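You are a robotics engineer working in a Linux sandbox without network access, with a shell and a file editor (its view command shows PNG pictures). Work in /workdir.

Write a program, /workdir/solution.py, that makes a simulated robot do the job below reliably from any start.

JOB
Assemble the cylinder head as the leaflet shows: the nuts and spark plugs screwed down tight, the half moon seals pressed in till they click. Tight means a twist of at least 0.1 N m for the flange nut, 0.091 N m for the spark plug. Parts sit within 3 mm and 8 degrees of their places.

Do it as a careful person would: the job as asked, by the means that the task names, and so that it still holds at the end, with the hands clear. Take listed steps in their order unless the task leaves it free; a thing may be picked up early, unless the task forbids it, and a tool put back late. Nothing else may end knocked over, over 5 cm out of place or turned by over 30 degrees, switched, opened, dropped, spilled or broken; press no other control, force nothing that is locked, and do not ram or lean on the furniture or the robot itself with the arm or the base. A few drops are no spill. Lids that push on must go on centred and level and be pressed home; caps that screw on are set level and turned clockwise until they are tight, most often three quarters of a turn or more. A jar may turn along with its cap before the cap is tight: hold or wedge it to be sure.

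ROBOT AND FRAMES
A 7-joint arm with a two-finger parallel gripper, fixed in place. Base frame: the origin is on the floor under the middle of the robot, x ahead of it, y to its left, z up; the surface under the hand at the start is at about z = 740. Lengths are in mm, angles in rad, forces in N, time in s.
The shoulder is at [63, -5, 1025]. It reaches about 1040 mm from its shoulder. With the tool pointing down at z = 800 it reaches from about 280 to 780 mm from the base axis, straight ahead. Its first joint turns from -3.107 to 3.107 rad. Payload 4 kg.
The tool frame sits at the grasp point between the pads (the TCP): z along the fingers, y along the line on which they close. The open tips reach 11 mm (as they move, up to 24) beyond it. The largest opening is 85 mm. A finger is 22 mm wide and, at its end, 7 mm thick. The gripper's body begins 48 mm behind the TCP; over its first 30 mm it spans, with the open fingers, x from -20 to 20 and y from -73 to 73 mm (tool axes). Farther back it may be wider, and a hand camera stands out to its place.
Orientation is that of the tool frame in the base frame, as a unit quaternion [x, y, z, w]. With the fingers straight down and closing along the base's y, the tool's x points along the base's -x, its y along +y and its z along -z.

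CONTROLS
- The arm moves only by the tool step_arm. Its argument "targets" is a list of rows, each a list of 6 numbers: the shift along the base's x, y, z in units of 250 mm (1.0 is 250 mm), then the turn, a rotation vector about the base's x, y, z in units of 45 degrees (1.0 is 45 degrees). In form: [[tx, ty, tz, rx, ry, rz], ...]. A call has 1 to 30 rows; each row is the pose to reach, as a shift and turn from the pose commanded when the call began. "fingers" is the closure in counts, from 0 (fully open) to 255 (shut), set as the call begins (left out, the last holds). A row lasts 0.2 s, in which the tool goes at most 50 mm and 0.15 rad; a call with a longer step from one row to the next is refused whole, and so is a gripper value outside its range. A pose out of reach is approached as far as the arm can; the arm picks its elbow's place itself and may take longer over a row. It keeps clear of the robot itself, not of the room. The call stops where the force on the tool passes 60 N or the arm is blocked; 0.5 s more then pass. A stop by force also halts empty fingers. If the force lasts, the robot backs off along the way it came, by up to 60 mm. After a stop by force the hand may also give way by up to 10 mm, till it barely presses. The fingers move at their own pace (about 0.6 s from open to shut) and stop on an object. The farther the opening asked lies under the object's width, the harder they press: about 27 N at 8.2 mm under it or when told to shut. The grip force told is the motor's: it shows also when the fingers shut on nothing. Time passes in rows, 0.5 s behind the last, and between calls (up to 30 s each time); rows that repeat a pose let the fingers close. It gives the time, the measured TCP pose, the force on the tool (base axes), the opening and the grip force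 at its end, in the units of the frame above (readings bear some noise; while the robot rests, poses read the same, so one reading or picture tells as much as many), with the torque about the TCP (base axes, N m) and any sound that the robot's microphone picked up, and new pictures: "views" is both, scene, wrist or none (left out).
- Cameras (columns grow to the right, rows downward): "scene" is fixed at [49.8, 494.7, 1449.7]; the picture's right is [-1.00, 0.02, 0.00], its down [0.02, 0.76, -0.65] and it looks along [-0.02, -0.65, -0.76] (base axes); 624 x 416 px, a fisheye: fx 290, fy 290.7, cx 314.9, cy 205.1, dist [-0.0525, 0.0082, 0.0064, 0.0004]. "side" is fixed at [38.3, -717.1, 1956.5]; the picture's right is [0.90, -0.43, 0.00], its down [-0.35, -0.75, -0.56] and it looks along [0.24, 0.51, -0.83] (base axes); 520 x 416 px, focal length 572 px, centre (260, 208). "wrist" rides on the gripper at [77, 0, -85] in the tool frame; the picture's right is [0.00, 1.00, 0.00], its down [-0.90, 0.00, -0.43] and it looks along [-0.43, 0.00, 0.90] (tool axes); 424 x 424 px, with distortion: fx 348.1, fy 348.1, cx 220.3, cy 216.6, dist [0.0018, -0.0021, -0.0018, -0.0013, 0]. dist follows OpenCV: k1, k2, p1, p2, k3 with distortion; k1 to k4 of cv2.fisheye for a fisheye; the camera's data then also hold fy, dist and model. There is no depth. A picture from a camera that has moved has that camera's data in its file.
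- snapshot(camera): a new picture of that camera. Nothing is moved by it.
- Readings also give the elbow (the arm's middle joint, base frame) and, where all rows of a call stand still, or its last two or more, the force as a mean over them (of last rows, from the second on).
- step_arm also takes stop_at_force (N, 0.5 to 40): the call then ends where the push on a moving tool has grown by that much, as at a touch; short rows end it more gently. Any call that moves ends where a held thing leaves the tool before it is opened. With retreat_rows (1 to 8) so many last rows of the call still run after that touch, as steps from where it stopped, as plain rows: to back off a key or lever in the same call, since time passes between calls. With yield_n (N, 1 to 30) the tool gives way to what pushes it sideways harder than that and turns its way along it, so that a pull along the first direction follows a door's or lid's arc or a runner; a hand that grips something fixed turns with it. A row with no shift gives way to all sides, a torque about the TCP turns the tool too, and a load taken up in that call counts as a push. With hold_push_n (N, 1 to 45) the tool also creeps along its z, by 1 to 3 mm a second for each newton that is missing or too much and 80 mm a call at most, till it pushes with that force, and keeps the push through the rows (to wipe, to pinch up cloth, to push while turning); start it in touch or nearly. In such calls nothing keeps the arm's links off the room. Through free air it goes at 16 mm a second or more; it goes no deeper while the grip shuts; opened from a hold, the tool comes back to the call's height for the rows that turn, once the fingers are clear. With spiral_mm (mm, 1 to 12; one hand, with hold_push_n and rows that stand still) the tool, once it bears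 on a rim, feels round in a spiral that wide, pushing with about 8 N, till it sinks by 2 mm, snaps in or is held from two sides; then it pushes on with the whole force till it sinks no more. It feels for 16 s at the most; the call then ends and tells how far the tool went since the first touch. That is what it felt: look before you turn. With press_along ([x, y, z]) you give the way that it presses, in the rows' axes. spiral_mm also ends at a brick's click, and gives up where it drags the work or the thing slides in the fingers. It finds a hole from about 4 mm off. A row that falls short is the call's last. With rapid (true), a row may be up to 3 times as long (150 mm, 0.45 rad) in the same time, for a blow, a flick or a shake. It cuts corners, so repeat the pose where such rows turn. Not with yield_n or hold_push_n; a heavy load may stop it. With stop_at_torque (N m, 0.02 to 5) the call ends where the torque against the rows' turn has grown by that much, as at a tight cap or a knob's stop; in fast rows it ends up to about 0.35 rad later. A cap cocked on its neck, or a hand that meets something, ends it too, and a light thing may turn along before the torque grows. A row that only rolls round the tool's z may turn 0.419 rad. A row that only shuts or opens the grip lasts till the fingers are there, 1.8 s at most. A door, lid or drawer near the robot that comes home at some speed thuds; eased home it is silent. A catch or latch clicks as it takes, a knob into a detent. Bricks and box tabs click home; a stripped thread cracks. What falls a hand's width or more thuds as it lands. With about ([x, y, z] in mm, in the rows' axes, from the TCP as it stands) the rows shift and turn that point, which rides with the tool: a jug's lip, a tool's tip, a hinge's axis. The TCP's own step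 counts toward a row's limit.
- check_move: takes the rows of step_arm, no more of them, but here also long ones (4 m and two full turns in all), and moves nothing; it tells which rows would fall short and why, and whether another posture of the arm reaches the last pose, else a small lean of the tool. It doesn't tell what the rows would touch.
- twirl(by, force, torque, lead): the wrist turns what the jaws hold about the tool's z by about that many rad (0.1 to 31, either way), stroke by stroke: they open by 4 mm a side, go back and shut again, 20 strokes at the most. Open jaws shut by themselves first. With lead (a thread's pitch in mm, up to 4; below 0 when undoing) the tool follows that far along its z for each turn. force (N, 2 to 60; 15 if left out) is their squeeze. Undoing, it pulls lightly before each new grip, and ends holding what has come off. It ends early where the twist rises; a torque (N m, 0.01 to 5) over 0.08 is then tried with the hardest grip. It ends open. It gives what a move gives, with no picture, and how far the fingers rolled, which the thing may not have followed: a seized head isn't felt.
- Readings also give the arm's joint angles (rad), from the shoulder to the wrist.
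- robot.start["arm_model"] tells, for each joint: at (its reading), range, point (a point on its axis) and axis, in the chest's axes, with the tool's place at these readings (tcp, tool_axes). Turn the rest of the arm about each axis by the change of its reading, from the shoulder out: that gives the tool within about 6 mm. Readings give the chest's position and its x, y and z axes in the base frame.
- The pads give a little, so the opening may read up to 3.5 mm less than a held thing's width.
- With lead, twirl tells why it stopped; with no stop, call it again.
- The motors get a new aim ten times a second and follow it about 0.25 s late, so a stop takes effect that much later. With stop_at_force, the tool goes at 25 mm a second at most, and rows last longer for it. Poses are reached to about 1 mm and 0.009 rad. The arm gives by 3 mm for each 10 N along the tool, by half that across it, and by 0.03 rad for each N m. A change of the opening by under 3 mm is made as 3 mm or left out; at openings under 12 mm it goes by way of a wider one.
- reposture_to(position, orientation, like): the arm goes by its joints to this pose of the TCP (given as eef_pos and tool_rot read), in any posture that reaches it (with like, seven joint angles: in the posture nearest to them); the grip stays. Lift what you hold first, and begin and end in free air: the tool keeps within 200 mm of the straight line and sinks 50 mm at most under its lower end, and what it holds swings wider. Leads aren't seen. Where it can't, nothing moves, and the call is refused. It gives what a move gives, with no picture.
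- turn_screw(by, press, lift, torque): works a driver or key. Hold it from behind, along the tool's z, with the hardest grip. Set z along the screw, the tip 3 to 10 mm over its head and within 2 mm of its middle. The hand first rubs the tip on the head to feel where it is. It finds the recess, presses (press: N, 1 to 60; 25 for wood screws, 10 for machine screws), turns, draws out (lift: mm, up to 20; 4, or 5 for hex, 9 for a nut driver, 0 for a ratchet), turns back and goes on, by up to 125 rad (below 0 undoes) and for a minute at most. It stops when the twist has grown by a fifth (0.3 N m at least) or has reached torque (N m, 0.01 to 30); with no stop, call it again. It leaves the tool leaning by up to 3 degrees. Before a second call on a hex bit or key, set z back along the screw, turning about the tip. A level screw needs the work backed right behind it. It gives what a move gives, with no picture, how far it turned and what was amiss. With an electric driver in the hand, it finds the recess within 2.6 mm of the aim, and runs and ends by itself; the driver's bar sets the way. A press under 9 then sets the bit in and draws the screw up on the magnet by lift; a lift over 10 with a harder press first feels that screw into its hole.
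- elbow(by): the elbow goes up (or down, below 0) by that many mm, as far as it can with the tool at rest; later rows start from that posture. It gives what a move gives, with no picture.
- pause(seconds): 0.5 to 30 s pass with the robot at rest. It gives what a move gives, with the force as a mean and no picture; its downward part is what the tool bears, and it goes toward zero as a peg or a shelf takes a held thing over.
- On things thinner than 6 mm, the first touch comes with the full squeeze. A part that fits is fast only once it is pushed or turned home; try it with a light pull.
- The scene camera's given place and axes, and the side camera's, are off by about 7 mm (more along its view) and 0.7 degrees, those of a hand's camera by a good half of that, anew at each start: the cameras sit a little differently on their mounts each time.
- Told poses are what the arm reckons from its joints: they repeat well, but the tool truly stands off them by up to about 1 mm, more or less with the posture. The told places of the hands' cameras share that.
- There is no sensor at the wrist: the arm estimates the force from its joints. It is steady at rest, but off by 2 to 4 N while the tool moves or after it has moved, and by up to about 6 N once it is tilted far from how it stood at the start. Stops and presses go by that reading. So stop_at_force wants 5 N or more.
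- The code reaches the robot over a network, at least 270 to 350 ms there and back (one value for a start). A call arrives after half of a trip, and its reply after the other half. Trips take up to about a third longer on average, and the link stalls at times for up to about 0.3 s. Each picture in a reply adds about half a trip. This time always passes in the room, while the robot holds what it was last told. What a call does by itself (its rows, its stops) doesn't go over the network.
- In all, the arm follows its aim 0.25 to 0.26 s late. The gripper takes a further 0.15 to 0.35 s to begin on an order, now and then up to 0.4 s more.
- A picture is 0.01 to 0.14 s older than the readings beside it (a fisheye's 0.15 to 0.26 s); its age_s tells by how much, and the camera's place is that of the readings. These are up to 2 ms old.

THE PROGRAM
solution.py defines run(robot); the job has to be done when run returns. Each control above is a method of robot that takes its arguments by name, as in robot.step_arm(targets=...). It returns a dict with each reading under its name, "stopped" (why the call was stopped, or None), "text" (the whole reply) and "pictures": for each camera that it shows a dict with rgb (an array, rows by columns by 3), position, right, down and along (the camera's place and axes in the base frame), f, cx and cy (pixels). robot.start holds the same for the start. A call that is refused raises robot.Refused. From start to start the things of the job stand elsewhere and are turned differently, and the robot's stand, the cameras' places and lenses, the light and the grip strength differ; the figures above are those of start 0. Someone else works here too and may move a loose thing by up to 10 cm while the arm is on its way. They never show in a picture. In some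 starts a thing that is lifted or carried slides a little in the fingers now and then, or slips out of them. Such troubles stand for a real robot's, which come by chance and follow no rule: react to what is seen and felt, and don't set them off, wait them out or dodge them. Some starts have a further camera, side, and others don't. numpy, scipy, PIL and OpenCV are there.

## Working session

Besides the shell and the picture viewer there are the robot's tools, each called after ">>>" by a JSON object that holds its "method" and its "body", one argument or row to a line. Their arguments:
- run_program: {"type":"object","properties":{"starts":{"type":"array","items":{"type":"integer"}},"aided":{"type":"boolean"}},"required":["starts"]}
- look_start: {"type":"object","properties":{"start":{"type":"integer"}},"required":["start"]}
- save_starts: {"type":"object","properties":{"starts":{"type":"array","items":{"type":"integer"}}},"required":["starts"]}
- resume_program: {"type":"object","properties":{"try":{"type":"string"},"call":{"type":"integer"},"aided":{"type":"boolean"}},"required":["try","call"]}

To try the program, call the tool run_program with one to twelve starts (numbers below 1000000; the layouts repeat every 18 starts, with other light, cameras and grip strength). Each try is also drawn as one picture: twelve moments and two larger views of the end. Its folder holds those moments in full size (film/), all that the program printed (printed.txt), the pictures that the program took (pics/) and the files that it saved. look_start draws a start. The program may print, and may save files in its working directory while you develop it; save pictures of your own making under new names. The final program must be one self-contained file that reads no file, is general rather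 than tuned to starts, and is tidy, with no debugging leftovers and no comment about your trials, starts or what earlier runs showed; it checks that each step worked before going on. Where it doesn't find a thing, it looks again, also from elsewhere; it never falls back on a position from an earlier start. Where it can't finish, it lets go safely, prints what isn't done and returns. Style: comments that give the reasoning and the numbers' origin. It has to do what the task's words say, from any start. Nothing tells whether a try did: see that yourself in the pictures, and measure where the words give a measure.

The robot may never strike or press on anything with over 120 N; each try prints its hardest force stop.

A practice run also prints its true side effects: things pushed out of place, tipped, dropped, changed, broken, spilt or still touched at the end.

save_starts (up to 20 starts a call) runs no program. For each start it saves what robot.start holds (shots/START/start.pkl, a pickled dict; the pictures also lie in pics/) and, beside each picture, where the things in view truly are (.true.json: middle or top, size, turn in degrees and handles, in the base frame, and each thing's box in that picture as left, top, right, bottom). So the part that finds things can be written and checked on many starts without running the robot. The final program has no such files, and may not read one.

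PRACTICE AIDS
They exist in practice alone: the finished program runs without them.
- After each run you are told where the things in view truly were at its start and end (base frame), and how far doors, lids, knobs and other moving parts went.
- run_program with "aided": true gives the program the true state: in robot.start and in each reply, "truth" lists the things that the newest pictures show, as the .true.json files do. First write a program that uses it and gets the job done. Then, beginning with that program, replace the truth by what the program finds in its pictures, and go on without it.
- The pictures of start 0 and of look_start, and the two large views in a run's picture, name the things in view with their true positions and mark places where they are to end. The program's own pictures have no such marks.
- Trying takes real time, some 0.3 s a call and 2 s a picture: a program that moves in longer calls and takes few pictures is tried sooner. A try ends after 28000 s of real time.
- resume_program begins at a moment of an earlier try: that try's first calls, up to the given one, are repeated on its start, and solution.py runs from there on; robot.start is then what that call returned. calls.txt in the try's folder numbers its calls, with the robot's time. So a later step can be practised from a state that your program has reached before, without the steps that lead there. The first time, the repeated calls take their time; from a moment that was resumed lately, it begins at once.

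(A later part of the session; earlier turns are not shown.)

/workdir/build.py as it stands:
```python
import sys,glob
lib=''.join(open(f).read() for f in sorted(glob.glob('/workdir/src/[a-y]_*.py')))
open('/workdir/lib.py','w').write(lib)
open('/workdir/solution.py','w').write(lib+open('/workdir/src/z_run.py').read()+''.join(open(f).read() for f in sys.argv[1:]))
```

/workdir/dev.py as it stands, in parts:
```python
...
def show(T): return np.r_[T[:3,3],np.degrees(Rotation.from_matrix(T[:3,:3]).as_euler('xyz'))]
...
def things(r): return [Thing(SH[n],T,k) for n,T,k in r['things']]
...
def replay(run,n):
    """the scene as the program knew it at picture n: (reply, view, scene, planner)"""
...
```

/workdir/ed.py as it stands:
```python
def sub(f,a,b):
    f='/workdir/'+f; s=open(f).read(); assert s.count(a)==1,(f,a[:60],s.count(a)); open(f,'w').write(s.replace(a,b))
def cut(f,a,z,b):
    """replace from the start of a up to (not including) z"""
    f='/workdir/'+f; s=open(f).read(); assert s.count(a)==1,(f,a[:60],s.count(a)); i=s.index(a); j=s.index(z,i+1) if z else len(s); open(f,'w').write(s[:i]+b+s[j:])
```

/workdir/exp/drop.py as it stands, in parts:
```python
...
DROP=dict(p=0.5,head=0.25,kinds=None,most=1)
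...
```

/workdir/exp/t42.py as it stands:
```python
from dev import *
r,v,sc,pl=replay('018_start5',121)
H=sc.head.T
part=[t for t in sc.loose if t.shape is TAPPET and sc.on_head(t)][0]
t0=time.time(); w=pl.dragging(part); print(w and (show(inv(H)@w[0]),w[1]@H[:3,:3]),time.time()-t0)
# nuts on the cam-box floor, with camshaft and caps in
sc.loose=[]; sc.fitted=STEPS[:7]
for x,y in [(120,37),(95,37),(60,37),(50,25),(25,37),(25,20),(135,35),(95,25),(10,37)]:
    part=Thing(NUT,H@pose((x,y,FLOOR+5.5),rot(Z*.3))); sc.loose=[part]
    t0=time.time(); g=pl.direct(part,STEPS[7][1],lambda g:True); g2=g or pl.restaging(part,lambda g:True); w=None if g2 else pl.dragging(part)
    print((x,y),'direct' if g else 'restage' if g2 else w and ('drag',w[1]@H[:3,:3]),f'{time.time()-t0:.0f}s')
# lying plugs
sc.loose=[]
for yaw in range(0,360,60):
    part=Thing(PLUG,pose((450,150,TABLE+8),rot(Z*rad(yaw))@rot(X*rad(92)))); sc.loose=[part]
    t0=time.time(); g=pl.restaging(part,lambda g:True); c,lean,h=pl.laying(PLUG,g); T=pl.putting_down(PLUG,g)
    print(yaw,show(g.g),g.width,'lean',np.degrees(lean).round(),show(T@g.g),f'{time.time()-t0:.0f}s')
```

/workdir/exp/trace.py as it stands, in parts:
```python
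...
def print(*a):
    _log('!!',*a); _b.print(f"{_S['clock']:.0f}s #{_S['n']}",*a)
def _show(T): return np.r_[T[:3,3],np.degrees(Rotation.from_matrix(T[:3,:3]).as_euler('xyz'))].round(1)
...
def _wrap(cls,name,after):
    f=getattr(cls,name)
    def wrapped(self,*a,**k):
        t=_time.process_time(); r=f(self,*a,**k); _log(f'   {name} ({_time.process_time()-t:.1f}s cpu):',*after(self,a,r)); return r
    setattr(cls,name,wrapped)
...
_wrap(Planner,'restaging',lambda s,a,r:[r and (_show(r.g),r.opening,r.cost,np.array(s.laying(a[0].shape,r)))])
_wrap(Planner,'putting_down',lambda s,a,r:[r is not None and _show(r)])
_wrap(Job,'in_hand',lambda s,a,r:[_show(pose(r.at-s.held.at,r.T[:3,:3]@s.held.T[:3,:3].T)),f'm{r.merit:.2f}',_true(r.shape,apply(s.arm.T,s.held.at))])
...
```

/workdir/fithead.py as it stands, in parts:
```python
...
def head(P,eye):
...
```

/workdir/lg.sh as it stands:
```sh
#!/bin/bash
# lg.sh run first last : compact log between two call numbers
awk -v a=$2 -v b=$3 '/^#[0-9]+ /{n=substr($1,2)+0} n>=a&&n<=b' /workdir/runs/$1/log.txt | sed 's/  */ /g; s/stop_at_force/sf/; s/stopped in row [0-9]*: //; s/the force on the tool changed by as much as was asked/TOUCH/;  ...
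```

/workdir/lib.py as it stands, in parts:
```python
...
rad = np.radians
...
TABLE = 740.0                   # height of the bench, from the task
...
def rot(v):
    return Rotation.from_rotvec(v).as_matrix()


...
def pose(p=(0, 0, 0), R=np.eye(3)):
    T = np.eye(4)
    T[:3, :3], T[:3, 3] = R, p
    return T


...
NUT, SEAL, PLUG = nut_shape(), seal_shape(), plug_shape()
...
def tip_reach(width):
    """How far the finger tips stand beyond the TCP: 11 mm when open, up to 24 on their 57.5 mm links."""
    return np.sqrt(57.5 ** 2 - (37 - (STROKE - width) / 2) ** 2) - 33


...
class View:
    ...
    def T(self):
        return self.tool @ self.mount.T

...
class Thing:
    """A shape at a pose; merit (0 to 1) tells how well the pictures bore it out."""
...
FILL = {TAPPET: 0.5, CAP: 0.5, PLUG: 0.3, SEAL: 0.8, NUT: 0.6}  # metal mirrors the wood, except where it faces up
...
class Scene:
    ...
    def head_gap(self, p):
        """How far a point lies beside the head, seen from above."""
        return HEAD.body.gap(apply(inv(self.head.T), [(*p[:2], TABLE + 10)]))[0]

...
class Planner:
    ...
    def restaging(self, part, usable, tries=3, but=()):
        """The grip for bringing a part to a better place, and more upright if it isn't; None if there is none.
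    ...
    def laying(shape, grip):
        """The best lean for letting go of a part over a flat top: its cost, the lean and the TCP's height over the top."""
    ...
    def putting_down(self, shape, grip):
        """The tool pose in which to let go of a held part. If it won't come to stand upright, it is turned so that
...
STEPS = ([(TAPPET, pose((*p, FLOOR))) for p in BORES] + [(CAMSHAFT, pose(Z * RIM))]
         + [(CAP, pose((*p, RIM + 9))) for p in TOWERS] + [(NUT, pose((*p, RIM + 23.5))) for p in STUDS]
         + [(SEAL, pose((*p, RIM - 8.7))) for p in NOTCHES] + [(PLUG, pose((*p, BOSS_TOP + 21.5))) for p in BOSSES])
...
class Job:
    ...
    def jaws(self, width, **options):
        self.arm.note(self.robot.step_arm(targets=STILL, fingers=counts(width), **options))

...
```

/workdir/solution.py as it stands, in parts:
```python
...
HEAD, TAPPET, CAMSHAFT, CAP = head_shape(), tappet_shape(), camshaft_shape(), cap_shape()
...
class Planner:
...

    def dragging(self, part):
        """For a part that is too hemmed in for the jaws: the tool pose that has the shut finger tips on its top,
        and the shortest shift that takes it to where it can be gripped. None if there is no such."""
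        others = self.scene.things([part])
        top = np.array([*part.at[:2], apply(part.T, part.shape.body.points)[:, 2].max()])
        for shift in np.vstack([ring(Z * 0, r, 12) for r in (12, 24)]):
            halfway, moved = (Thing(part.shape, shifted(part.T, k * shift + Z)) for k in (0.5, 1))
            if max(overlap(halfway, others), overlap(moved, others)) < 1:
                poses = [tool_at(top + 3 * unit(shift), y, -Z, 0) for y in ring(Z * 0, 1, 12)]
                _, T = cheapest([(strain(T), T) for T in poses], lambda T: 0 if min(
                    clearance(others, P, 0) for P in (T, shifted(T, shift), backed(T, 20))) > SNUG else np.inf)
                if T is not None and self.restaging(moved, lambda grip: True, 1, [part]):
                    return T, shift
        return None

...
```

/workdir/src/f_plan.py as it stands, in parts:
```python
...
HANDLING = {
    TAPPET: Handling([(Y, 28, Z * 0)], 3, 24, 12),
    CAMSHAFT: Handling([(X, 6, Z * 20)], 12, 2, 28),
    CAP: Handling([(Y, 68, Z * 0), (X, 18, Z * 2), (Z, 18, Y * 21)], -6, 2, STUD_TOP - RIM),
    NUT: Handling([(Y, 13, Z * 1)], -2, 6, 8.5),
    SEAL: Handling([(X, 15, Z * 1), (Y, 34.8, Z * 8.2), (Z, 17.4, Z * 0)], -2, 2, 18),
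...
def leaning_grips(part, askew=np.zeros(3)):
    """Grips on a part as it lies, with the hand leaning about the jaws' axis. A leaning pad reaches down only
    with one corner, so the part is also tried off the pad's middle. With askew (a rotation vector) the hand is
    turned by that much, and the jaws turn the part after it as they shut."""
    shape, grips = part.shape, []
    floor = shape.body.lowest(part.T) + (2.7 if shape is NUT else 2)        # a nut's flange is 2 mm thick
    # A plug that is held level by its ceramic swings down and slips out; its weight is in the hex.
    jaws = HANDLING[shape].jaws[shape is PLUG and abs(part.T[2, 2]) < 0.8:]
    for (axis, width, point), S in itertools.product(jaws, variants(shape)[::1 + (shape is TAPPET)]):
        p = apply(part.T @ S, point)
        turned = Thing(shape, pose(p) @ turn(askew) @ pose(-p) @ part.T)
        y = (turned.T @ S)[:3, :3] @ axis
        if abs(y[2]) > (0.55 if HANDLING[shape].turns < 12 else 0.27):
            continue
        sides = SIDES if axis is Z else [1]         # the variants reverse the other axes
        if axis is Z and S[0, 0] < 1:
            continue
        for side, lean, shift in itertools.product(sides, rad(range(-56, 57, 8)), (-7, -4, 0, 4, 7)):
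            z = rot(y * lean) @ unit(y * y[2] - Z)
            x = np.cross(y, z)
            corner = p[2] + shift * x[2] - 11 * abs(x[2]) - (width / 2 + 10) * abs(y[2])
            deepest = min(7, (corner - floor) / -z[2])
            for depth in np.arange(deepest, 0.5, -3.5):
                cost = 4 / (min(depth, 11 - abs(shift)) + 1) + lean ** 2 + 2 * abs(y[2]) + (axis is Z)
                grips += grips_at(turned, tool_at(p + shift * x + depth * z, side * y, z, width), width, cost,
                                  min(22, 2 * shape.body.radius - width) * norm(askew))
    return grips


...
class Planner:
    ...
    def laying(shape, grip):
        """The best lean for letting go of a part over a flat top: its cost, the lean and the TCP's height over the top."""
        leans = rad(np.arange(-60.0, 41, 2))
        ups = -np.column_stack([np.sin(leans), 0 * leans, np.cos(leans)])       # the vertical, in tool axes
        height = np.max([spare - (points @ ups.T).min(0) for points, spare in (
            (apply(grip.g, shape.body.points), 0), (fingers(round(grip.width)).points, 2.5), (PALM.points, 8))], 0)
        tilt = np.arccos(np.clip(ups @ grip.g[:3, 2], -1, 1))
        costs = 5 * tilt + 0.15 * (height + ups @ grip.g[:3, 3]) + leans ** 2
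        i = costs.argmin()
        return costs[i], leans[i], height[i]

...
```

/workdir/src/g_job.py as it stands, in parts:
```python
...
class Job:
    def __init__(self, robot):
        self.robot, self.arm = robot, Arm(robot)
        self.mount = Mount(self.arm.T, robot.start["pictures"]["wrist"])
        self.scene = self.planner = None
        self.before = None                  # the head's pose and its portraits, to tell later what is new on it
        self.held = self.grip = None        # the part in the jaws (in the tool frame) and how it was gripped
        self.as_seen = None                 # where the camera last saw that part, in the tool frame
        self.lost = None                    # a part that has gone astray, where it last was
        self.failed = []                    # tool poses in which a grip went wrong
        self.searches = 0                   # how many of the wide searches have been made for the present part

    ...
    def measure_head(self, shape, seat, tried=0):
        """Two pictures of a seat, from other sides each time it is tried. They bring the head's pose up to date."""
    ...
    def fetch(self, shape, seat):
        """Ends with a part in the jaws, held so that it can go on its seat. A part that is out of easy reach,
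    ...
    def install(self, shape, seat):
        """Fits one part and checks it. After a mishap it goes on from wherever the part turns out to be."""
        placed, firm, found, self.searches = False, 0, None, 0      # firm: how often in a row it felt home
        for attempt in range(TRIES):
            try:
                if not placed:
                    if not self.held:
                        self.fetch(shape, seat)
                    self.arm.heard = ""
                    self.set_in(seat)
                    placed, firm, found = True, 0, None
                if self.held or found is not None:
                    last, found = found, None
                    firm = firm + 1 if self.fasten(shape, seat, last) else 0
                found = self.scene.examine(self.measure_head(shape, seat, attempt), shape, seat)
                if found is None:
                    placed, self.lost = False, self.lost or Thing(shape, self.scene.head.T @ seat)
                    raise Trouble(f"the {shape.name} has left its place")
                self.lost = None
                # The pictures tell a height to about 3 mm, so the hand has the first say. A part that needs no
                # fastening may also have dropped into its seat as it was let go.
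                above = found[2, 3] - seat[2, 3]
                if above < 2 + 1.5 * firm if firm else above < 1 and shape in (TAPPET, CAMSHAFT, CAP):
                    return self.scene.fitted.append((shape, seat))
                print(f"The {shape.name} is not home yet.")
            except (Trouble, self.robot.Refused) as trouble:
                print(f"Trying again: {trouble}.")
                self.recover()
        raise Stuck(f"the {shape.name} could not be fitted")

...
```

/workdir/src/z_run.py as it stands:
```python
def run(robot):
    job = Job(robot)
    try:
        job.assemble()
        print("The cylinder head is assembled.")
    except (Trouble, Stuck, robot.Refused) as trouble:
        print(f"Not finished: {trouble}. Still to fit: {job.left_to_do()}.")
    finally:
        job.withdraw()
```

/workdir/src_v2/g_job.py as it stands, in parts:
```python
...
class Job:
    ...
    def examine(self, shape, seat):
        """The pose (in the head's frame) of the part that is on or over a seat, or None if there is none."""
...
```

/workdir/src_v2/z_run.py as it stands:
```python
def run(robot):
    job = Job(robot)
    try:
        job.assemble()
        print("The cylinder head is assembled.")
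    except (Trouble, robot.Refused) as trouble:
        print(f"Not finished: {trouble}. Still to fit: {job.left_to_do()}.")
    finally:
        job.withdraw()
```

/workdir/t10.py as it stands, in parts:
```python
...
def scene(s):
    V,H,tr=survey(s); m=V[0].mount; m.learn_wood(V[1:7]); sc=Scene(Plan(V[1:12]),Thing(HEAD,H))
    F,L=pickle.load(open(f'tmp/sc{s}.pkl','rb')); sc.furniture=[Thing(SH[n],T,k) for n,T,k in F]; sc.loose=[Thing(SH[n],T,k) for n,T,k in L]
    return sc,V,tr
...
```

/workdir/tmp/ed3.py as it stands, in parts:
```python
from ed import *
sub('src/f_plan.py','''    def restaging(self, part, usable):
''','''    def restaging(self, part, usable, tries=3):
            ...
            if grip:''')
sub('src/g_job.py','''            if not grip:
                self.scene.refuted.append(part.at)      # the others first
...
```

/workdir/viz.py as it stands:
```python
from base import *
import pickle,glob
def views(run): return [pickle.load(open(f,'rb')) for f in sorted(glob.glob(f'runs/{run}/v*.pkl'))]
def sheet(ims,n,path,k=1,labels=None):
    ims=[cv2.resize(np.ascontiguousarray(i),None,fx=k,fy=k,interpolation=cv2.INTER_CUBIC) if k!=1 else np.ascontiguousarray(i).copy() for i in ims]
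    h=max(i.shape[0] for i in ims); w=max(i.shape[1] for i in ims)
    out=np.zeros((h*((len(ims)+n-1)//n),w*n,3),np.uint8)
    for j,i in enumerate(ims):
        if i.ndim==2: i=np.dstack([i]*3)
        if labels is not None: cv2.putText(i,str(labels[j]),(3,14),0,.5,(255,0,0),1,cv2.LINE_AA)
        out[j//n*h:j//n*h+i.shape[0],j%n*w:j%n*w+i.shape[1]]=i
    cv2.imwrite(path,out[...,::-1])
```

```bash
cd /workdir && cat > tmp/ed4.py <<'EOF'
from ed import *
sub('src/f_plan.py','jaws = HANDLING[shape].jaws[shape is PLUG and abs(part.T[2, 2]) < 0.8:]','jaws = HANDLING[shape].jaws[int(shape is PLUG and abs(part.T[2, 2]) < 0.8):]')
sub('exp/t42.py','for x,y in [(120,37),(95,37),(60,37),(50,25),(25,37),(25,20),(135,35),(95,25),(10,37)]:','for x,y in [(125,27),(120,28),(130,28),(-125,-27),(28,28)]:')
EOF
./py tmp/ed4.py; python build.py; ./py exp/t42.py
```

```text
(array([ 101.54,   25.21,  123.16, -179.98,    0.01,   67.26]), array([  1.52, -11.9 ,  -0.  ])) 5.518636465072632
(125, 27) ('drag', array([ 7.27, -9.55, -0.  ])) 25s
(120, 28) None 18s
(130, 28) None 17s
(-125, -27) ('drag', array([-7.27,  9.55,  0.  ])) 12s
(28, 28) None 14sTraceback (most recent call last):
  File "/workdir/exp/t42.py", line 16, in <module>
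    t0=time.time(); g=pl.restaging(part,lambda g:True); c,lean,h=pl.laying(PLUG,g); T=pl.putting_down(PLUG,g)
                                                                 ~~~~~~~~~^^^^^^^^
  File "/workdir/lib.py", line 1431, in laying
    (apply(grip.g, shape.body.points), 0), (fingers(round(grip.width)).points, 2.5), (PALM.points, 8))], 0)
           ^^^^^^
AttributeError: 'NoneType' object has no attribute 'g'
```

```bash
cd /workdir && cat > exp/t43.py <<'EOF'
from dev import *
r,v,sc,pl=replay('018_start5',121)
H=sc.head.T; print(show(H))
sc.loose=[]; sc.fitted=STEPS[:13]
for t in sc.things(): print(t.shape.name,t.at.round()) if t.shape not in FILL else 0
for at in [(300,250),(400,350)]:
 for yaw in range(0,360,60):
    part=Thing(PLUG,pose((*at,TABLE+8),rot(Z*rad(yaw))@rot(X*rad(92)))); sc.loose=[part]
    t0=time.time(); g=pl.restaging(part,lambda g:True)
    if not g: print(yaw,None); continue
    c,lean,h=pl.laying(PLUG,g); T=pl.putting_down(PLUG,g)
    print(yaw,show(g.g),g.width,'tip',round(tip_reach(g.width),1),'lean',np.degrees(lean).round(),show(T@g.g),f'{time.time()-t0:.0f}s')
EOF
./py exp/t43.py
```

```text
[381.72 -63.4  740.16  -0.    -0.02 -97.26]
cylinder head [382. -63. 740.]
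camshaft [382. -63. 838.]
leaflet [ 568. -123.  740.]
camshaft's board [ 400. -335.  740.]
plugs' board [400. 209. 740.]
0 None
60 None
120 None
180 None
240 None
300 None
0 [  15.66    0.     14.68 -120.      0.    -90.  ] 17.5 tip 24.4 lean -60.0 [ 388.   -428.    783.5     0.      0.    127.46] 1s
60 [  15.66    0.     14.68 -120.      0.    -90.  ] 17.5 tip 24.4 lean -60.0 [ 388.   -428.    783.5     0.      0.    127.46] 1s
120 [  15.66    0.     14.68 -120.      0.    -90.  ] 17.5 tip 24.4 lean -60.0 [ 388.   -428.    783.5     0.      0.    127.46] 1s
180 [  15.66    0.     14.68 -120.      0.    -90.  ] 17.5 tip 24.4 lean -60.0 [ 388.   -428.    783.5     0.      0.    127.46] 1s
240 [  15.66    0.     14.68 -120.      0.    -90.  ] 17.5 tip 24.4 lean -60.0 [ 388.   -428.    783.5     0.      0.    127.46] 1s
300 [-13.95   0.    18.16 -96.     0.    90.  ] 17.5 tip 24.4 lean 40.0 [ 484.   -236.    768.99   44.     -0.    150.9 ] 0s
```

```bash
cd /workdir && cat > exp/only_plug.py <<'EOF'
STEPS[:]=[s for s in STEPS if s[0] is PLUG]
DROP.update(p=1,head=0.2)
EOF
cat > exp/only_tappet.py <<'EOF'
STEPS[:]=[s for s in STEPS if s[0] is TAPPET]
DROP.update(p=1,head=0.8)
EOF
python - <<'EOF'
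import re
s=open('/workdir/exp/trace.py').read()
if 'dragging' not in s:
    s=s.replace("_wrap(Planner,'putting_down'","_wrap(Planner,'dragging',lambda s,a,r:[r and (_show(r[0]),r[1])])\n_wrap(Planner,'putting_down'")
    open('/workdir/exp/trace.py','w').write(s)
EOF
python build.py exp/trace.py exp/drop.py exp/only_plug.py; tail -3 solution.py
```

```text
Job.install=_install_on
STEPS[:]=[s for s in STEPS if s[0] is PLUG]
DROP.update(p=1,head=0.2)
```

>>> {"method": "run_program", "body": {
  "starts": [1,4,7,9],
  "aided": true
}}

```text
start 1: the program ran to its end; ended at 571 s after 99 calls; force stops 0; side effects: none; picture: runs/019_start1/film.png
truly, at the start (base frame, mm): cylinder head middle [542.0, -174.0, 803.0], turned -71.0 degrees; bucket tappet middle [534.0, 120.0, 761.0], turned -21.0 degrees; bucket tappet middle [515.0, 75.0, 761.0], turned -90.0 degrees; bucket tappet middle [580.0, 145.0, 761.0], turned -90.0 degrees; bucket tappet middle [580.0, 75.0, 761.0], turned -90.0 degrees; camshaft middle [550.0, -435.0, 781.0], turned 0.0 degrees; cam bearing cap middle [426.0, -555.0, 758.0], turned 161.0 degrees; cam bearing cap middle [693.0, -523.0, 756.0], turned -47.0 degrees; flange nut middle [590.0, -529.0, 754.0], turned 135.0 degrees; flange nut middle [386.0, -341.0, 745.0], turned -3.0 degrees; flange nut middle [470.0, -601.0, 747.0], turned -14.0 degrees; flange nut middle [505.0, -663.0, 745.0], turned -143.0 degrees; spark plug middle [440.0, 145.0, 782.0], turned -90.0 degrees; spark plug middle [440.0, 75.0, 782.0], turned -90.0 degrees; half moon seal middle [382.0, 57.0, 749.0], turned 11.0 degrees; half moon seal middle [634.0, 98.0, 758.0], turned 31.0 degrees
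truly, at the end (base frame, mm): cylinder head middle [542.0, -174.0, 803.0], turned -71.0 degrees; bucket tappet middle [534.0, 120.0, 761.0], turned -21.0 degrees; bucket tappet middle [515.0, 75.0, 761.0], turned -90.0 degrees; bucket tappet middle [580.0, 145.0, 761.0], turned -90.0 degrees; bucket tappet middle [580.0, 75.0, 761.0], turned -90.0 degrees; camshaft middle [550.0, -435.0, 781.0], turned 0.0 degrees; cam bearing cap middle [426.0, -555.0, 758.0], turned 161.0 degrees; cam bearing cap middle [693.0, -523.0, 756.0], turned -47.0 degrees; flange nut middle [590.0, -529.0, 754.0], turned 135.0 degrees; flange nut middle [386.0, -341.0, 745.0], turned -3.0 degrees; flange nut middle [470.0, -601.0, 747.0], turned -14.0 degrees; flange nut middle [505.0, -663.0, 745.0], turned -143.0 degrees; spark plug middle [503.0, -251.0, 827.0], turned 115.0 degrees; spark plug middle [464.0, -137.0, 827.0], turned -94.0 degrees; half moon seal middle [382.0, 57.0, 749.0], turned 11.0 degrees; half moon seal middle [634.0, 98.0, 758.0], turned 31.0 degrees
103s #23 Trying again: DROPPED spark plug  from [452.   4. 924.].
406s #81 Trying again: DROPPED spark plug  from [ 634. -109.  924.].
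569s #98 The cylinder head is assembled.
571s #99 end

start 4: the program ran to its end; ended at 681 s after 133 calls; force stops 0; side effects: none; picture: runs/019_start4/film.png
truly, at the start (base frame, mm): cylinder head middle [410.0, -382.0, 803.0], turned 64.0 degrees; bucket tappet middle [600.0, -146.0, 761.0], turned -71.0 degrees; bucket tappet middle [555.0, -161.0, 761.0], turned -141.0 degrees; bucket tappet middle [647.0, -193.0, 761.0], turned 86.0 degrees; bucket tappet middle [595.0, -212.0, 761.0], turned -141.0 degrees; camshaft middle [223.0, -555.0, 781.0], turned -45.0 degrees; cam bearing cap middle [131.0, -407.0, 749.0], turned 161.0 degrees; cam bearing cap middle [-33.0, -604.0, 749.0], turned -147.0 degrees; flange nut middle [129.0, -607.0, 754.0], turned -30.0 degrees; flange nut middle [257.0, -687.0, 754.0], turned -1.0 degrees; flange nut middle [245.0, -790.0, 745.0], turned 83.0 degrees; flange nut middle [40.0, -709.0, 745.0], turned 69.0 degrees; spark plug middle [562.0, -59.0, 782.0], turned -141.0 degrees; spark plug middle [508.0, -103.0, 782.0], turned -141.0 degrees; half moon seal middle [458.0, -79.0, 749.0], turned -139.0 degrees; half moon seal middle [750.0, -193.0, 750.0], turned 153.0 degrees
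truly, at the end (base frame, mm): cylinder head middle [410.0, -382.0, 803.0], turned 64.0 degrees; bucket tappet middle [600.0, -146.0, 761.0], turned -71.0 degrees; bucket tappet middle [555.0, -161.0, 761.0], turned -141.0 degrees; bucket tappet middle [647.0, -193.0, 761.0], turned 86.0 degrees; bucket tappet middle [595.0, -212.0, 761.0], turned -141.0 degrees; camshaft middle [223.0, -555.0, 781.0], turned -45.0 degrees; cam bearing cap middle [131.0, -407.0, 749.0], turned 161.0 degrees; cam bearing cap middle [-33.0, -604.0, 749.0], turned -147.0 degrees; flange nut middle [129.0, -607.0, 754.0], turned -30.0 degrees; flange nut middle [257.0, -687.0, 754.0], turned -1.0 degrees; flange nut middle [245.0, -790.0, 745.0], turned 83.0 degrees; flange nut middle [40.0, -709.0, 745.0], turned 69.0 degrees; spark plug middle [439.0, -464.0, 827.0], turned -24.0 degrees; spark plug middle [492.0, -356.0, 832.0], turned -120.0 degrees; half moon seal middle [458.0, -79.0, 749.0], turned -139.0 degrees; half moon seal middle [750.0, -193.0, 750.0], turned 153.0 degrees
103s #23 Trying again: DROPPED spark plug  from [ 530. -167.  924.].
364s #71 Trying again: DROPPED spark plug over head from [ 491. -356.  920.].
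666s #132 STUCK no spark plug is to be found
666s #132 The cylinder head is assembled.
680s #133 end

start 7: the program ran to its end; ended at 456 s after 67 calls; force stops 0; side effects: none; picture: runs/019_start7/film.png
truly, at the start (base frame, mm): cylinder head middle [441.0, -119.0, 803.0], turned 97.0 degrees; bucket tappet middle [416.0, 196.0, 761.0], turned -89.0 degrees; bucket tappet middle [402.0, 138.0, 761.0], turned -171.0 degrees; bucket tappet middle [481.0, 196.0, 761.0], turned -89.0 degrees; bucket tappet middle [481.0, 126.0, 761.0], turned -89.0 degrees; camshaft middle [450.0, -385.0, 781.0], turned 0.0 degrees; cam bearing cap middle [588.0, -519.0, 758.0], turned 33.0 degrees; cam bearing cap middle [467.0, -583.0, 749.0], turned 63.0 degrees; flange nut middle [433.0, -456.0, 754.0], turned -77.0 degrees; flange nut middle [390.0, -630.0, 745.0], turned -159.0 degrees; flange nut middle [302.0, -582.0, 745.0], turned -156.0 degrees; flange nut middle [461.0, -497.0, 754.0], turned 140.0 degrees; spark plug middle [341.0, 195.0, 782.0], turned -89.0 degrees; spark plug middle [341.0, 125.0, 782.0], turned -89.0 degrees; half moon seal middle [601.0, 254.0, 749.0], turned -164.0 degrees; half moon seal middle [604.0, 112.0, 749.0], turned 33.0 degrees
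truly, at the end (base frame, mm): cylinder head middle [441.0, -119.0, 803.0], turned 97.0 degrees; bucket tappet middle [416.0, 196.0, 761.0], turned -89.0 degrees; bucket tappet middle [402.0, 138.0, 761.0], turned -171.0 degrees; bucket tappet middle [481.0, 196.0, 761.0], turned -89.0 degrees; bucket tappet middle [481.0, 126.0, 761.0], turned -89.0 degrees; camshaft middle [450.0, -385.0, 781.0], turned 0.0 degrees; cam bearing cap middle [588.0, -519.0, 758.0], turned 33.0 degrees; cam bearing cap middle [467.0, -583.0, 749.0], turned 63.0 degrees; flange nut middle [433.0, -456.0, 754.0], turned -77.0 degrees; flange nut middle [390.0, -630.0, 745.0], turned -159.0 degrees; flange nut middle [302.0, -582.0, 745.0], turned -156.0 degrees; flange nut middle [461.0, -497.0, 754.0], turned 140.0 degrees; spark plug middle [509.0, -171.0, 827.0], turned 133.0 degrees; spark plug middle [495.0, -52.0, 827.0], turned -106.0 degrees; half moon seal middle [601.0, 254.0, 749.0], turned -164.0 degrees; half moon seal middle [604.0, 112.0, 749.0], turned 33.0 degrees
106s #24 Trying again: DROPPED spark plug  from [413.  38. 925.].
289s #49 Trying again: DROPPED spark plug  from [342. 124. 924.].
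454s #66 The cylinder head is assembled.
456s #67 end

start 9: the program ran to its end; ended at 585 s after 98 calls; force stops 0; side effects: none; picture: runs/019_start9/film.png
truly, at the start (base frame, mm): cylinder head middle [443.0, 21.0, 803.0], turned -88.0 degrees; bucket tappet middle [407.0, 336.0, 761.0], turned 93.0 degrees; bucket tappet middle [417.0, 293.0, 761.0], turned -91.0 degrees; bucket tappet middle [486.0, 348.0, 761.0], turned -102.0 degrees; bucket tappet middle [482.0, 292.0, 761.0], turned -91.0 degrees; camshaft middle [450.0, -235.0, 781.0], turned 0.0 degrees; cam bearing cap middle [307.0, 45.0, 749.0], turned -53.0 degrees; cam bearing cap middle [570.0, -457.0, 749.0], turned -142.0 degrees; flange nut middle [426.0, -311.0, 754.0], turned 111.0 degrees; flange nut middle [356.0, -176.0, 745.0], turned -174.0 degrees; flange nut middle [502.0, -450.0, 745.0], turned -123.0 degrees; flange nut middle [280.0, -259.0, 745.0], turned -137.0 degrees; spark plug middle [343.0, 364.0, 782.0], turned -91.0 degrees; spark plug middle [342.0, 294.0, 782.0], turned -91.0 degrees; half moon seal middle [561.0, 108.0, 749.0], turned -144.0 degrees; half moon seal middle [376.0, 229.0, 749.0], turned 134.0 degrees
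truly, at the end (base frame, mm): cylinder head middle [443.0, 21.0, 803.0], turned -88.0 degrees; bucket tappet middle [407.0, 336.0, 761.0], turned 93.0 degrees; bucket tappet middle [417.0, 293.0, 761.0], turned -91.0 degrees; bucket tappet middle [486.0, 348.0, 761.0], turned -102.0 degrees; bucket tappet middle [482.0, 292.0, 761.0], turned -91.0 degrees; camshaft middle [450.0, -235.0, 781.0], turned 0.0 degrees; cam bearing cap middle [307.0, 45.0, 749.0], turned -53.0 degrees; cam bearing cap middle [570.0, -457.0, 749.0], turned -142.0 degrees; flange nut middle [426.0, -311.0, 754.0], turned 111.0 degrees; flange nut middle [356.0, -176.0, 745.0], turned -174.0 degrees; flange nut middle [502.0, -450.0, 745.0], turned -123.0 degrees; flange nut middle [280.0, -259.0, 745.0], turned -137.0 degrees; spark plug middle [378.0, 78.0, 827.0], turned 154.0 degrees; spark plug middle [384.0, -42.0, 827.0], turned 36.0 degrees; half moon seal middle [561.0, 108.0, 749.0], turned -144.0 degrees; half moon seal middle [380.0, 228.0, 749.0], turned 151.0 degrees
102s #23 Trying again: DROPPED spark plug  from [361. 221. 924.].
321s #54 Trying again: DROPPED spark plug  from [352. 211. 923.].
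583s #97 The cylinder head is assembled.
585s #98 end
```

```bash
cd /workdir && ./lg.sh 019_start4 68 100 200 | grep -v "^ *$" | head -70; grep -h "restaging\|putting_down\|review\| now \|!!" runs/019_start1/log.txt | sed 's/  */ /g' | cut -c1-170 | head -50
```

```text
#68 357s jaws<pick 1 {'fingers': 255} [295.1 10.2 41.1] F [0.6 1.6 2.5] w 10.4 PIC
 in_hand: [-0. -0.2 0.9 0. -1. 0.1] m0.40 TRUE d=[-0.2 0.1 -0.5] yaw -141.0 tilt 0
#69 358s pick<_install_on 3 [294.5 10.3 71.8] F [-0.5 1.3 0.9] w 10.4 
#70 362s _carry_drop<set_in<_install_on 13 [86.7 -75.7 181.] F [-1.1 2.9 0.2] w 10.4 
#71 364s _carry_drop<set_in<_install_on 3 {'fingers': 164} [59.5 -85.9 178.1] F [-3.2 3.1 2.9] w 30.0 
!! Trying again: DROPPED spark plug over head from [491. -356. 920.].
#72 366s recover<_install_on 3 [59.5 -85.6 207.9] F [-1.8 2.3 3.8] w 30.0 
#73 368s go<look<search_near 4 [35.9 -156.9 219.7] F [-0.2 1.3 3.3] w 85.2 PIC
#74 372s go<look<search_near 17 [131.8 -70.8 221.5] F [-0.2 1. 2.6] w 85.2 PIC
 seek: False
#75 374s look_from_above<portray<search_head 5 [112.2 -32.4 250.9] F [-1.2 0.6 1.6] w 85.2 PIC
#76 378s look_from_above<portray<search_head 15 [70.2 -19. 258.6] F [-0.7 0.1 1.5] w 85.2 PIC
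#77 381s look_from_above<portray<search_head 6 [-99. -89.6 241.2] F [-0.1 3.7 1.4] w 85.2 PIC
#78 384s look_from_above<portray<search_head 14 [-105. 9.1 251.4] F [-1.3 2.5 1.8] w 85.2 PIC
 seek: False
 mark_change: spark plug [490.9 -355.3 820. 0. 0. 0.] m0.40 TRUE d=[1.1 -0.7 12.] yaw -120.0 tilt 0
#79 392s go<look<find 6 [48.3 -76.3 168.9] F [0.5 1.3 3.7] w 85.2 PIC
#80 396s go<look<find 17 [57.7 -100.6 169.1] F [-1.2 1. 2.1] w 85.2 PIC
 puzzle_out: [490.89 -355.26 820.04] spark plug [491.9 -355.9 831.5 -0.1 0. -25.6] m0.00 TRUE d=[0.1 -0.1 0.5] yaw -120.0 tilt 0
 review: was spark plug [490.9 -355.3 820. 0. 0. 0.] m0.40 TRUE d=[1.1 -0.7 12.] yaw -120.0 tilt 0 
 now None
#81 408s go<look<find 9 [261.3 -65.8 94.8] F [0. 1.3 0.2] w 85.2 PIC
#82 413s go<look<find 17 [271.3 -55. 94.9] F [-0.3 2.2 3.2] w 85.2 PIC
 review: was tappet [555.1 -161. 761.1 0.2 -0.7 -0.9] m0.49 TRUE d=[-0.1 0. -0.1] yaw -141.0 tilt 0 
 now tappet [554.8 -161.1 760.7 0. -0. 33.6] m0.48 TRUE d=[0.2 0.1 0.3] yaw -141.0 tilt 0
#83 422s go<look<find 12 [340.7 -235.9 89.] F [0.4 1.1 2.9] w 85.2 PIC
#84 426s go<look<find 17 [318.6 -237.5 91.7] F [-0.4 2.6 2.4] w 85.2 PIC
 review: was half moon seal [750. -194.1 755.9 36.7 3.7 153.9] m0.53 TRUE d=[0. 1.1 -5.9] yaw 153.0 tilt 35 
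 now half moon seal [750.1 -193.4 750. 34.8 0.2 152.9] m0.66 TRUE d=[-0.1 0.4 0.] yaw 153.0 tilt 35
#85 432s go<look<find 11 [234.3 -123.8 94.4] F [-1.1 1.4 1.4] w 85.2 PIC
#86 436s go<look<find 17 [242.1 -112.9 95.1] F [-1.5 1.3 2.] w 85.2 PIC
 review: was tappet [595.4 -211.5 760.6 0.6 0.1 -27.1] m0.53 TRUE d=[-0.4 -0.5 0.4] yaw -141.0 tilt 0 
 now tappet [595.4 -211.7 760.7 0. 0. -0.3] m0.49 TRUE d=[-0.4 -0.3 0.3] yaw -141.0 tilt 0
#87 442s go<look<find 3 [304.9 -88.2 93.9] F [-1. 0.3 1.] w 85.2 PIC
#88 446s go<look<find 17 [294.4 -100.7 93.7] F [0.1 1.7 1.3] w 85.2 PIC
 review: was tappet [600.4 -146.4 760.1 -0.1 -0.9 -50.6] m0.47 TRUE d=[-0.4 0.4 0.9] yaw -71.0 tilt 0 
 now tappet [600.5 -145.8 760.7 0. 0. -11.9] m0.47 TRUE d=[-0.5 -0.2 0.3] yaw -71.0 tilt 0
#89 452s go<look<find 3 [272.7 -163.1 93.7] F [-0.3 1.4 3.6] w 85.2 PIC
#90 456s go<look<find 17 [282.9 -150.8 94.9] F [-0.5 2.2 2.8] w 85.2 PIC
 review: was tappet [647.1 -192.9 760.4 0.3 0.2 6.2] m0.54 TRUE d=[-0.1 -0.1 0.6] yaw 86.0 tilt 0 
 now tappet [647.3 -193.1 760.7 0. 0. -25.1] m0.51 TRUE d=[-0.3 0.1 0.3] yaw 86.0 tilt 0
#91 466s go<look<find 19 [297.9 57. 83.] F [-0.5 4.1 2.5] w 85.2 PIC
#92 470s go<look<find 13 [270.5 55.3 78.6] F [1.2 2.4 2.3] w 85.2 PIC
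 review: was half moon seal [458.2 -79. 746.6 -1.7 -1.2 40.9] m0.56 TRUE d=[-0.2 0. 2.4] yaw -139.0 tilt 0 
 now half moon seal [458.2 -78.9 748.7 -0. 0. 41.] m0.65 TRUE d=[-0.2 -0.1 0.3] yaw -139.0 tilt 0
#93 477s go<look<find 18 [-159.1 207.6 98.6] F [-1.5 2.3 1.1] w 85.2 PIC
#94 481s go<look<find 13 [-129.7 183.2 93.8] F [-0.5 2.6 1.9] w 85.2 PIC
 review: was bearing cap [131.6 -407.2 748.2 177. 87.6 -22.4] m0.64 TRUE d=[-0.6 0.2 0.8] yaw 161.0 tilt 90 
 now bearing cap [130.7 -406.8 749.1 -4.6 89.3 156.1] m0.56 TRUE d=[0.3 -0.2 -0.1] yaw 161.0 tilt 90
#95 487s go<look<find 19 [-407. 269.4 102.] F [-0.5 3.2 2.9] w 85.2 PIC
#96 491s go<look<find 17 [-390.3 292. 101.8] F [-1. 2.2 1.] w 85.2 PIC
 review: was bearing cap [-31.3 -603.4 751.5 4.8 11. -147.2] m0.73 TRUE d=[-1.7 -0.6 -2.5] yaw -147.0 tilt 0 
 now bearing cap [-30.7 -603. 747.3 0.3 11.1 -147.3] m0.68 TRUE d=[-2.3 -1. 1.7] yaw -147.0 tilt 0
#97 498s look_from_above<sweep<search_bench 20 [-172.7 473.6 283.8] F [-1.4 1.9 2.6] w 85.2 PIC
#98 501s look_from_above<sweep<search_bench 8 [-126.9 278.4 283.3] F [-2.9 0.8 1.3] w 85.2 PIC
#99 503s look_from_above<sweep<search_bench 8 [16.9 138.9 283.2] F [-1.5 4.4 3.1] w 85.2 PIC
#100 506s look_from_above<sweep<search_bench 8 [212.8 94.3 283.1] F [0.8 0.7 4.] w 85.2 PIC
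 review (3.0s cpu): was spark plug [440.3 146.2 782.8 1.1 0.3 -0.1] m0.59 TRUE d=[-0.3 -1.2 -0.8] yaw -90.0 tilt 0 
 now spark plug [439.8 145.3 783.5 0.1 0. -0.6] m0.50 TRUE d=[ 0.2 -0.3 -1.5] yaw -90.0 tilt 0
!! Trying again: DROPPED spark plug from [452. 4. 924.].
 review (1.9s cpu): was spark plug [439.8 75.3 782.8 -0.1 0.1 59.9] m0.57 TRUE d=[ 0.2 0.7 -0.8] yaw -90.0 tilt 0 
 now spark plug [439.5 75.9 783.5 0. 0. 59.6] m0.56 TRUE d=[ 0.5 0.1 -1.5] yaw -90.0 tilt 0
 review (2.7s cpu): was spark plug [498.3 35.1 754.7 99.6 0.1 16.6] m0.59 TRUE d=[-0.3 0.9 1.3] yaw -158.0 tilt 99 
 now spark plug [498.7 35.9 758.5 99.8 0.2 16.5] m0.58 TRUE d=[-0.7 0.1 -2.5] yaw -158.0 tilt 99
 restaging (1.1s cpu): (array([ 3. , -0. , 18.1, -88.2, 0. , -90. ]), np.float64(27.5), np.float64(0.9002960751915051), array([ 8.74, -1.05, 38.92]))
 putting_down (0.2s cpu): [ 653.9 -51.6 779.4 -180. -60. -96.6]
 review (10.2s cpu): was spark plug [651.7 -68.5 773.5 32. 0.1 -6.4] m2.00 TRUE d=[ -2.7 -28.5 -25.5] yaw 174.0 tilt 93 
 now None
 review (1.6s cpu): was spark plug [649. -96.2 746.4 92.9 -2.4 -8.2] m0.62 TRUE d=[ 0. -0.8 1.6] yaw 174.0 tilt 93 
 now spark plug [648.9 -96.3 747.8 92.2 -0.6 -7.6] m0.64 TRUE d=[ 0.1 -0.7 0.2] yaw 174.0 tilt 93
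 restaging (0.5s cpu): (array([ -1.3, 0. , 25.5, -55.8, 0. , 90. ]), np.float64(27.5), np.float64(1.288592165132549), array([ 9.4 , 0.7 , 29.11]))
 putting_down (0.2s cpu): [548.4 259.5 769.4 180. 40. 116.2]
 review (3.5s cpu): was spark plug [556.6 244.5 749.8 84.1 -0.2 26.1] m2.00 TRUE d=[ 0.4 -0.5 -2.8] yaw -151.0 tilt 95 
 now spark plug [557. 243.5 747.6 93.7 -0.3 26.5] m0.57 TRUE d=[-0. 0.5 -0.6] yaw -151.0 tilt 95
 restaging (0.2s cpu): (array([ 15.8, -0. , 14.9, -118.3, -0. , -90. ]), np.float64(27.5), np.float64(1.2797607285206132), array([ 6.44, -1.05, 28.42]))
 putting_down (0.3s cpu): [ 655.2 -71.5 768.3 -180. -60. -98.8]
 review (2.0s cpu): was spark plug [651.7 -91.5 775.2 1.5 0. -8.8] m2.00 TRUE d=[ 0.3 1.5 -1.2] yaw 140.0 tilt 0 
 now spark plug [651.7 -89.4 774.5 0.1 -0.1 51.6] m0.61 TRUE d=[ 0.3 -0.6 -0.5] yaw 140.0 tilt 0
!! Trying again: DROPPED spark plug from [ 634. -109. 924.].
 review (1.5s cpu): was spark plug [652.2 -88.8 773.7 0.2 -0.2 46. ] m0.60 TRUE d=[-0.2 -1.2 0.3] yaw 136.0 tilt 0 
 now spark plug [652.1 -88.9 774.5 -0. -0. 46.3] m0.60 TRUE d=[-0.1 -1.1 -0.5] yaw 136.0 tilt 0
!! The cylinder head is assembled.
!! end
```

```bash
cd /workdir && cat > tmp/ed5.py <<'EOF'
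from ed import *
sub('src/f_plan.py','''        costs = 5 * tilt + 0.15''','''        if shape is PLUG:       # on its 12 mm thread it stands only if it is let go upright
            tilt[tilt > 0.15] = np.pi / 2
        costs = 5 * tilt + 0.15''')
sub('src/g_job.py','''        self.failed = []                    # tool poses in which a grip went wrong
''','''        self.fallen = set()                 # the kinds of part of which one has fallen over the head
        self.failed = []                    # tool poses in which a grip went wrong
''')
sub('src/g_job.py','''            try:
                if not placed:
                    if not self.held:
                        self.fetch(shape, seat)
''','''            try:
                if self.lost and self.scene.head_gap(self.lost.at) < 20:
                    self.fallen.add(self.lost.shape)
                if not placed and not self.held and shape in self.fallen:       # it may have dropped into this very seat
                    found = self.scene.examine(self.measure_head(shape, seat, attempt), shape, seat)
                    placed = found is not None
                if not placed:
                    if not self.held:
                        self.fetch(shape, seat)
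''')
EOF
./py tmp/ed5.py; python build.py exp/trace.py exp/drop.py exp/only_tappet.py
```

```text
(no output)
```

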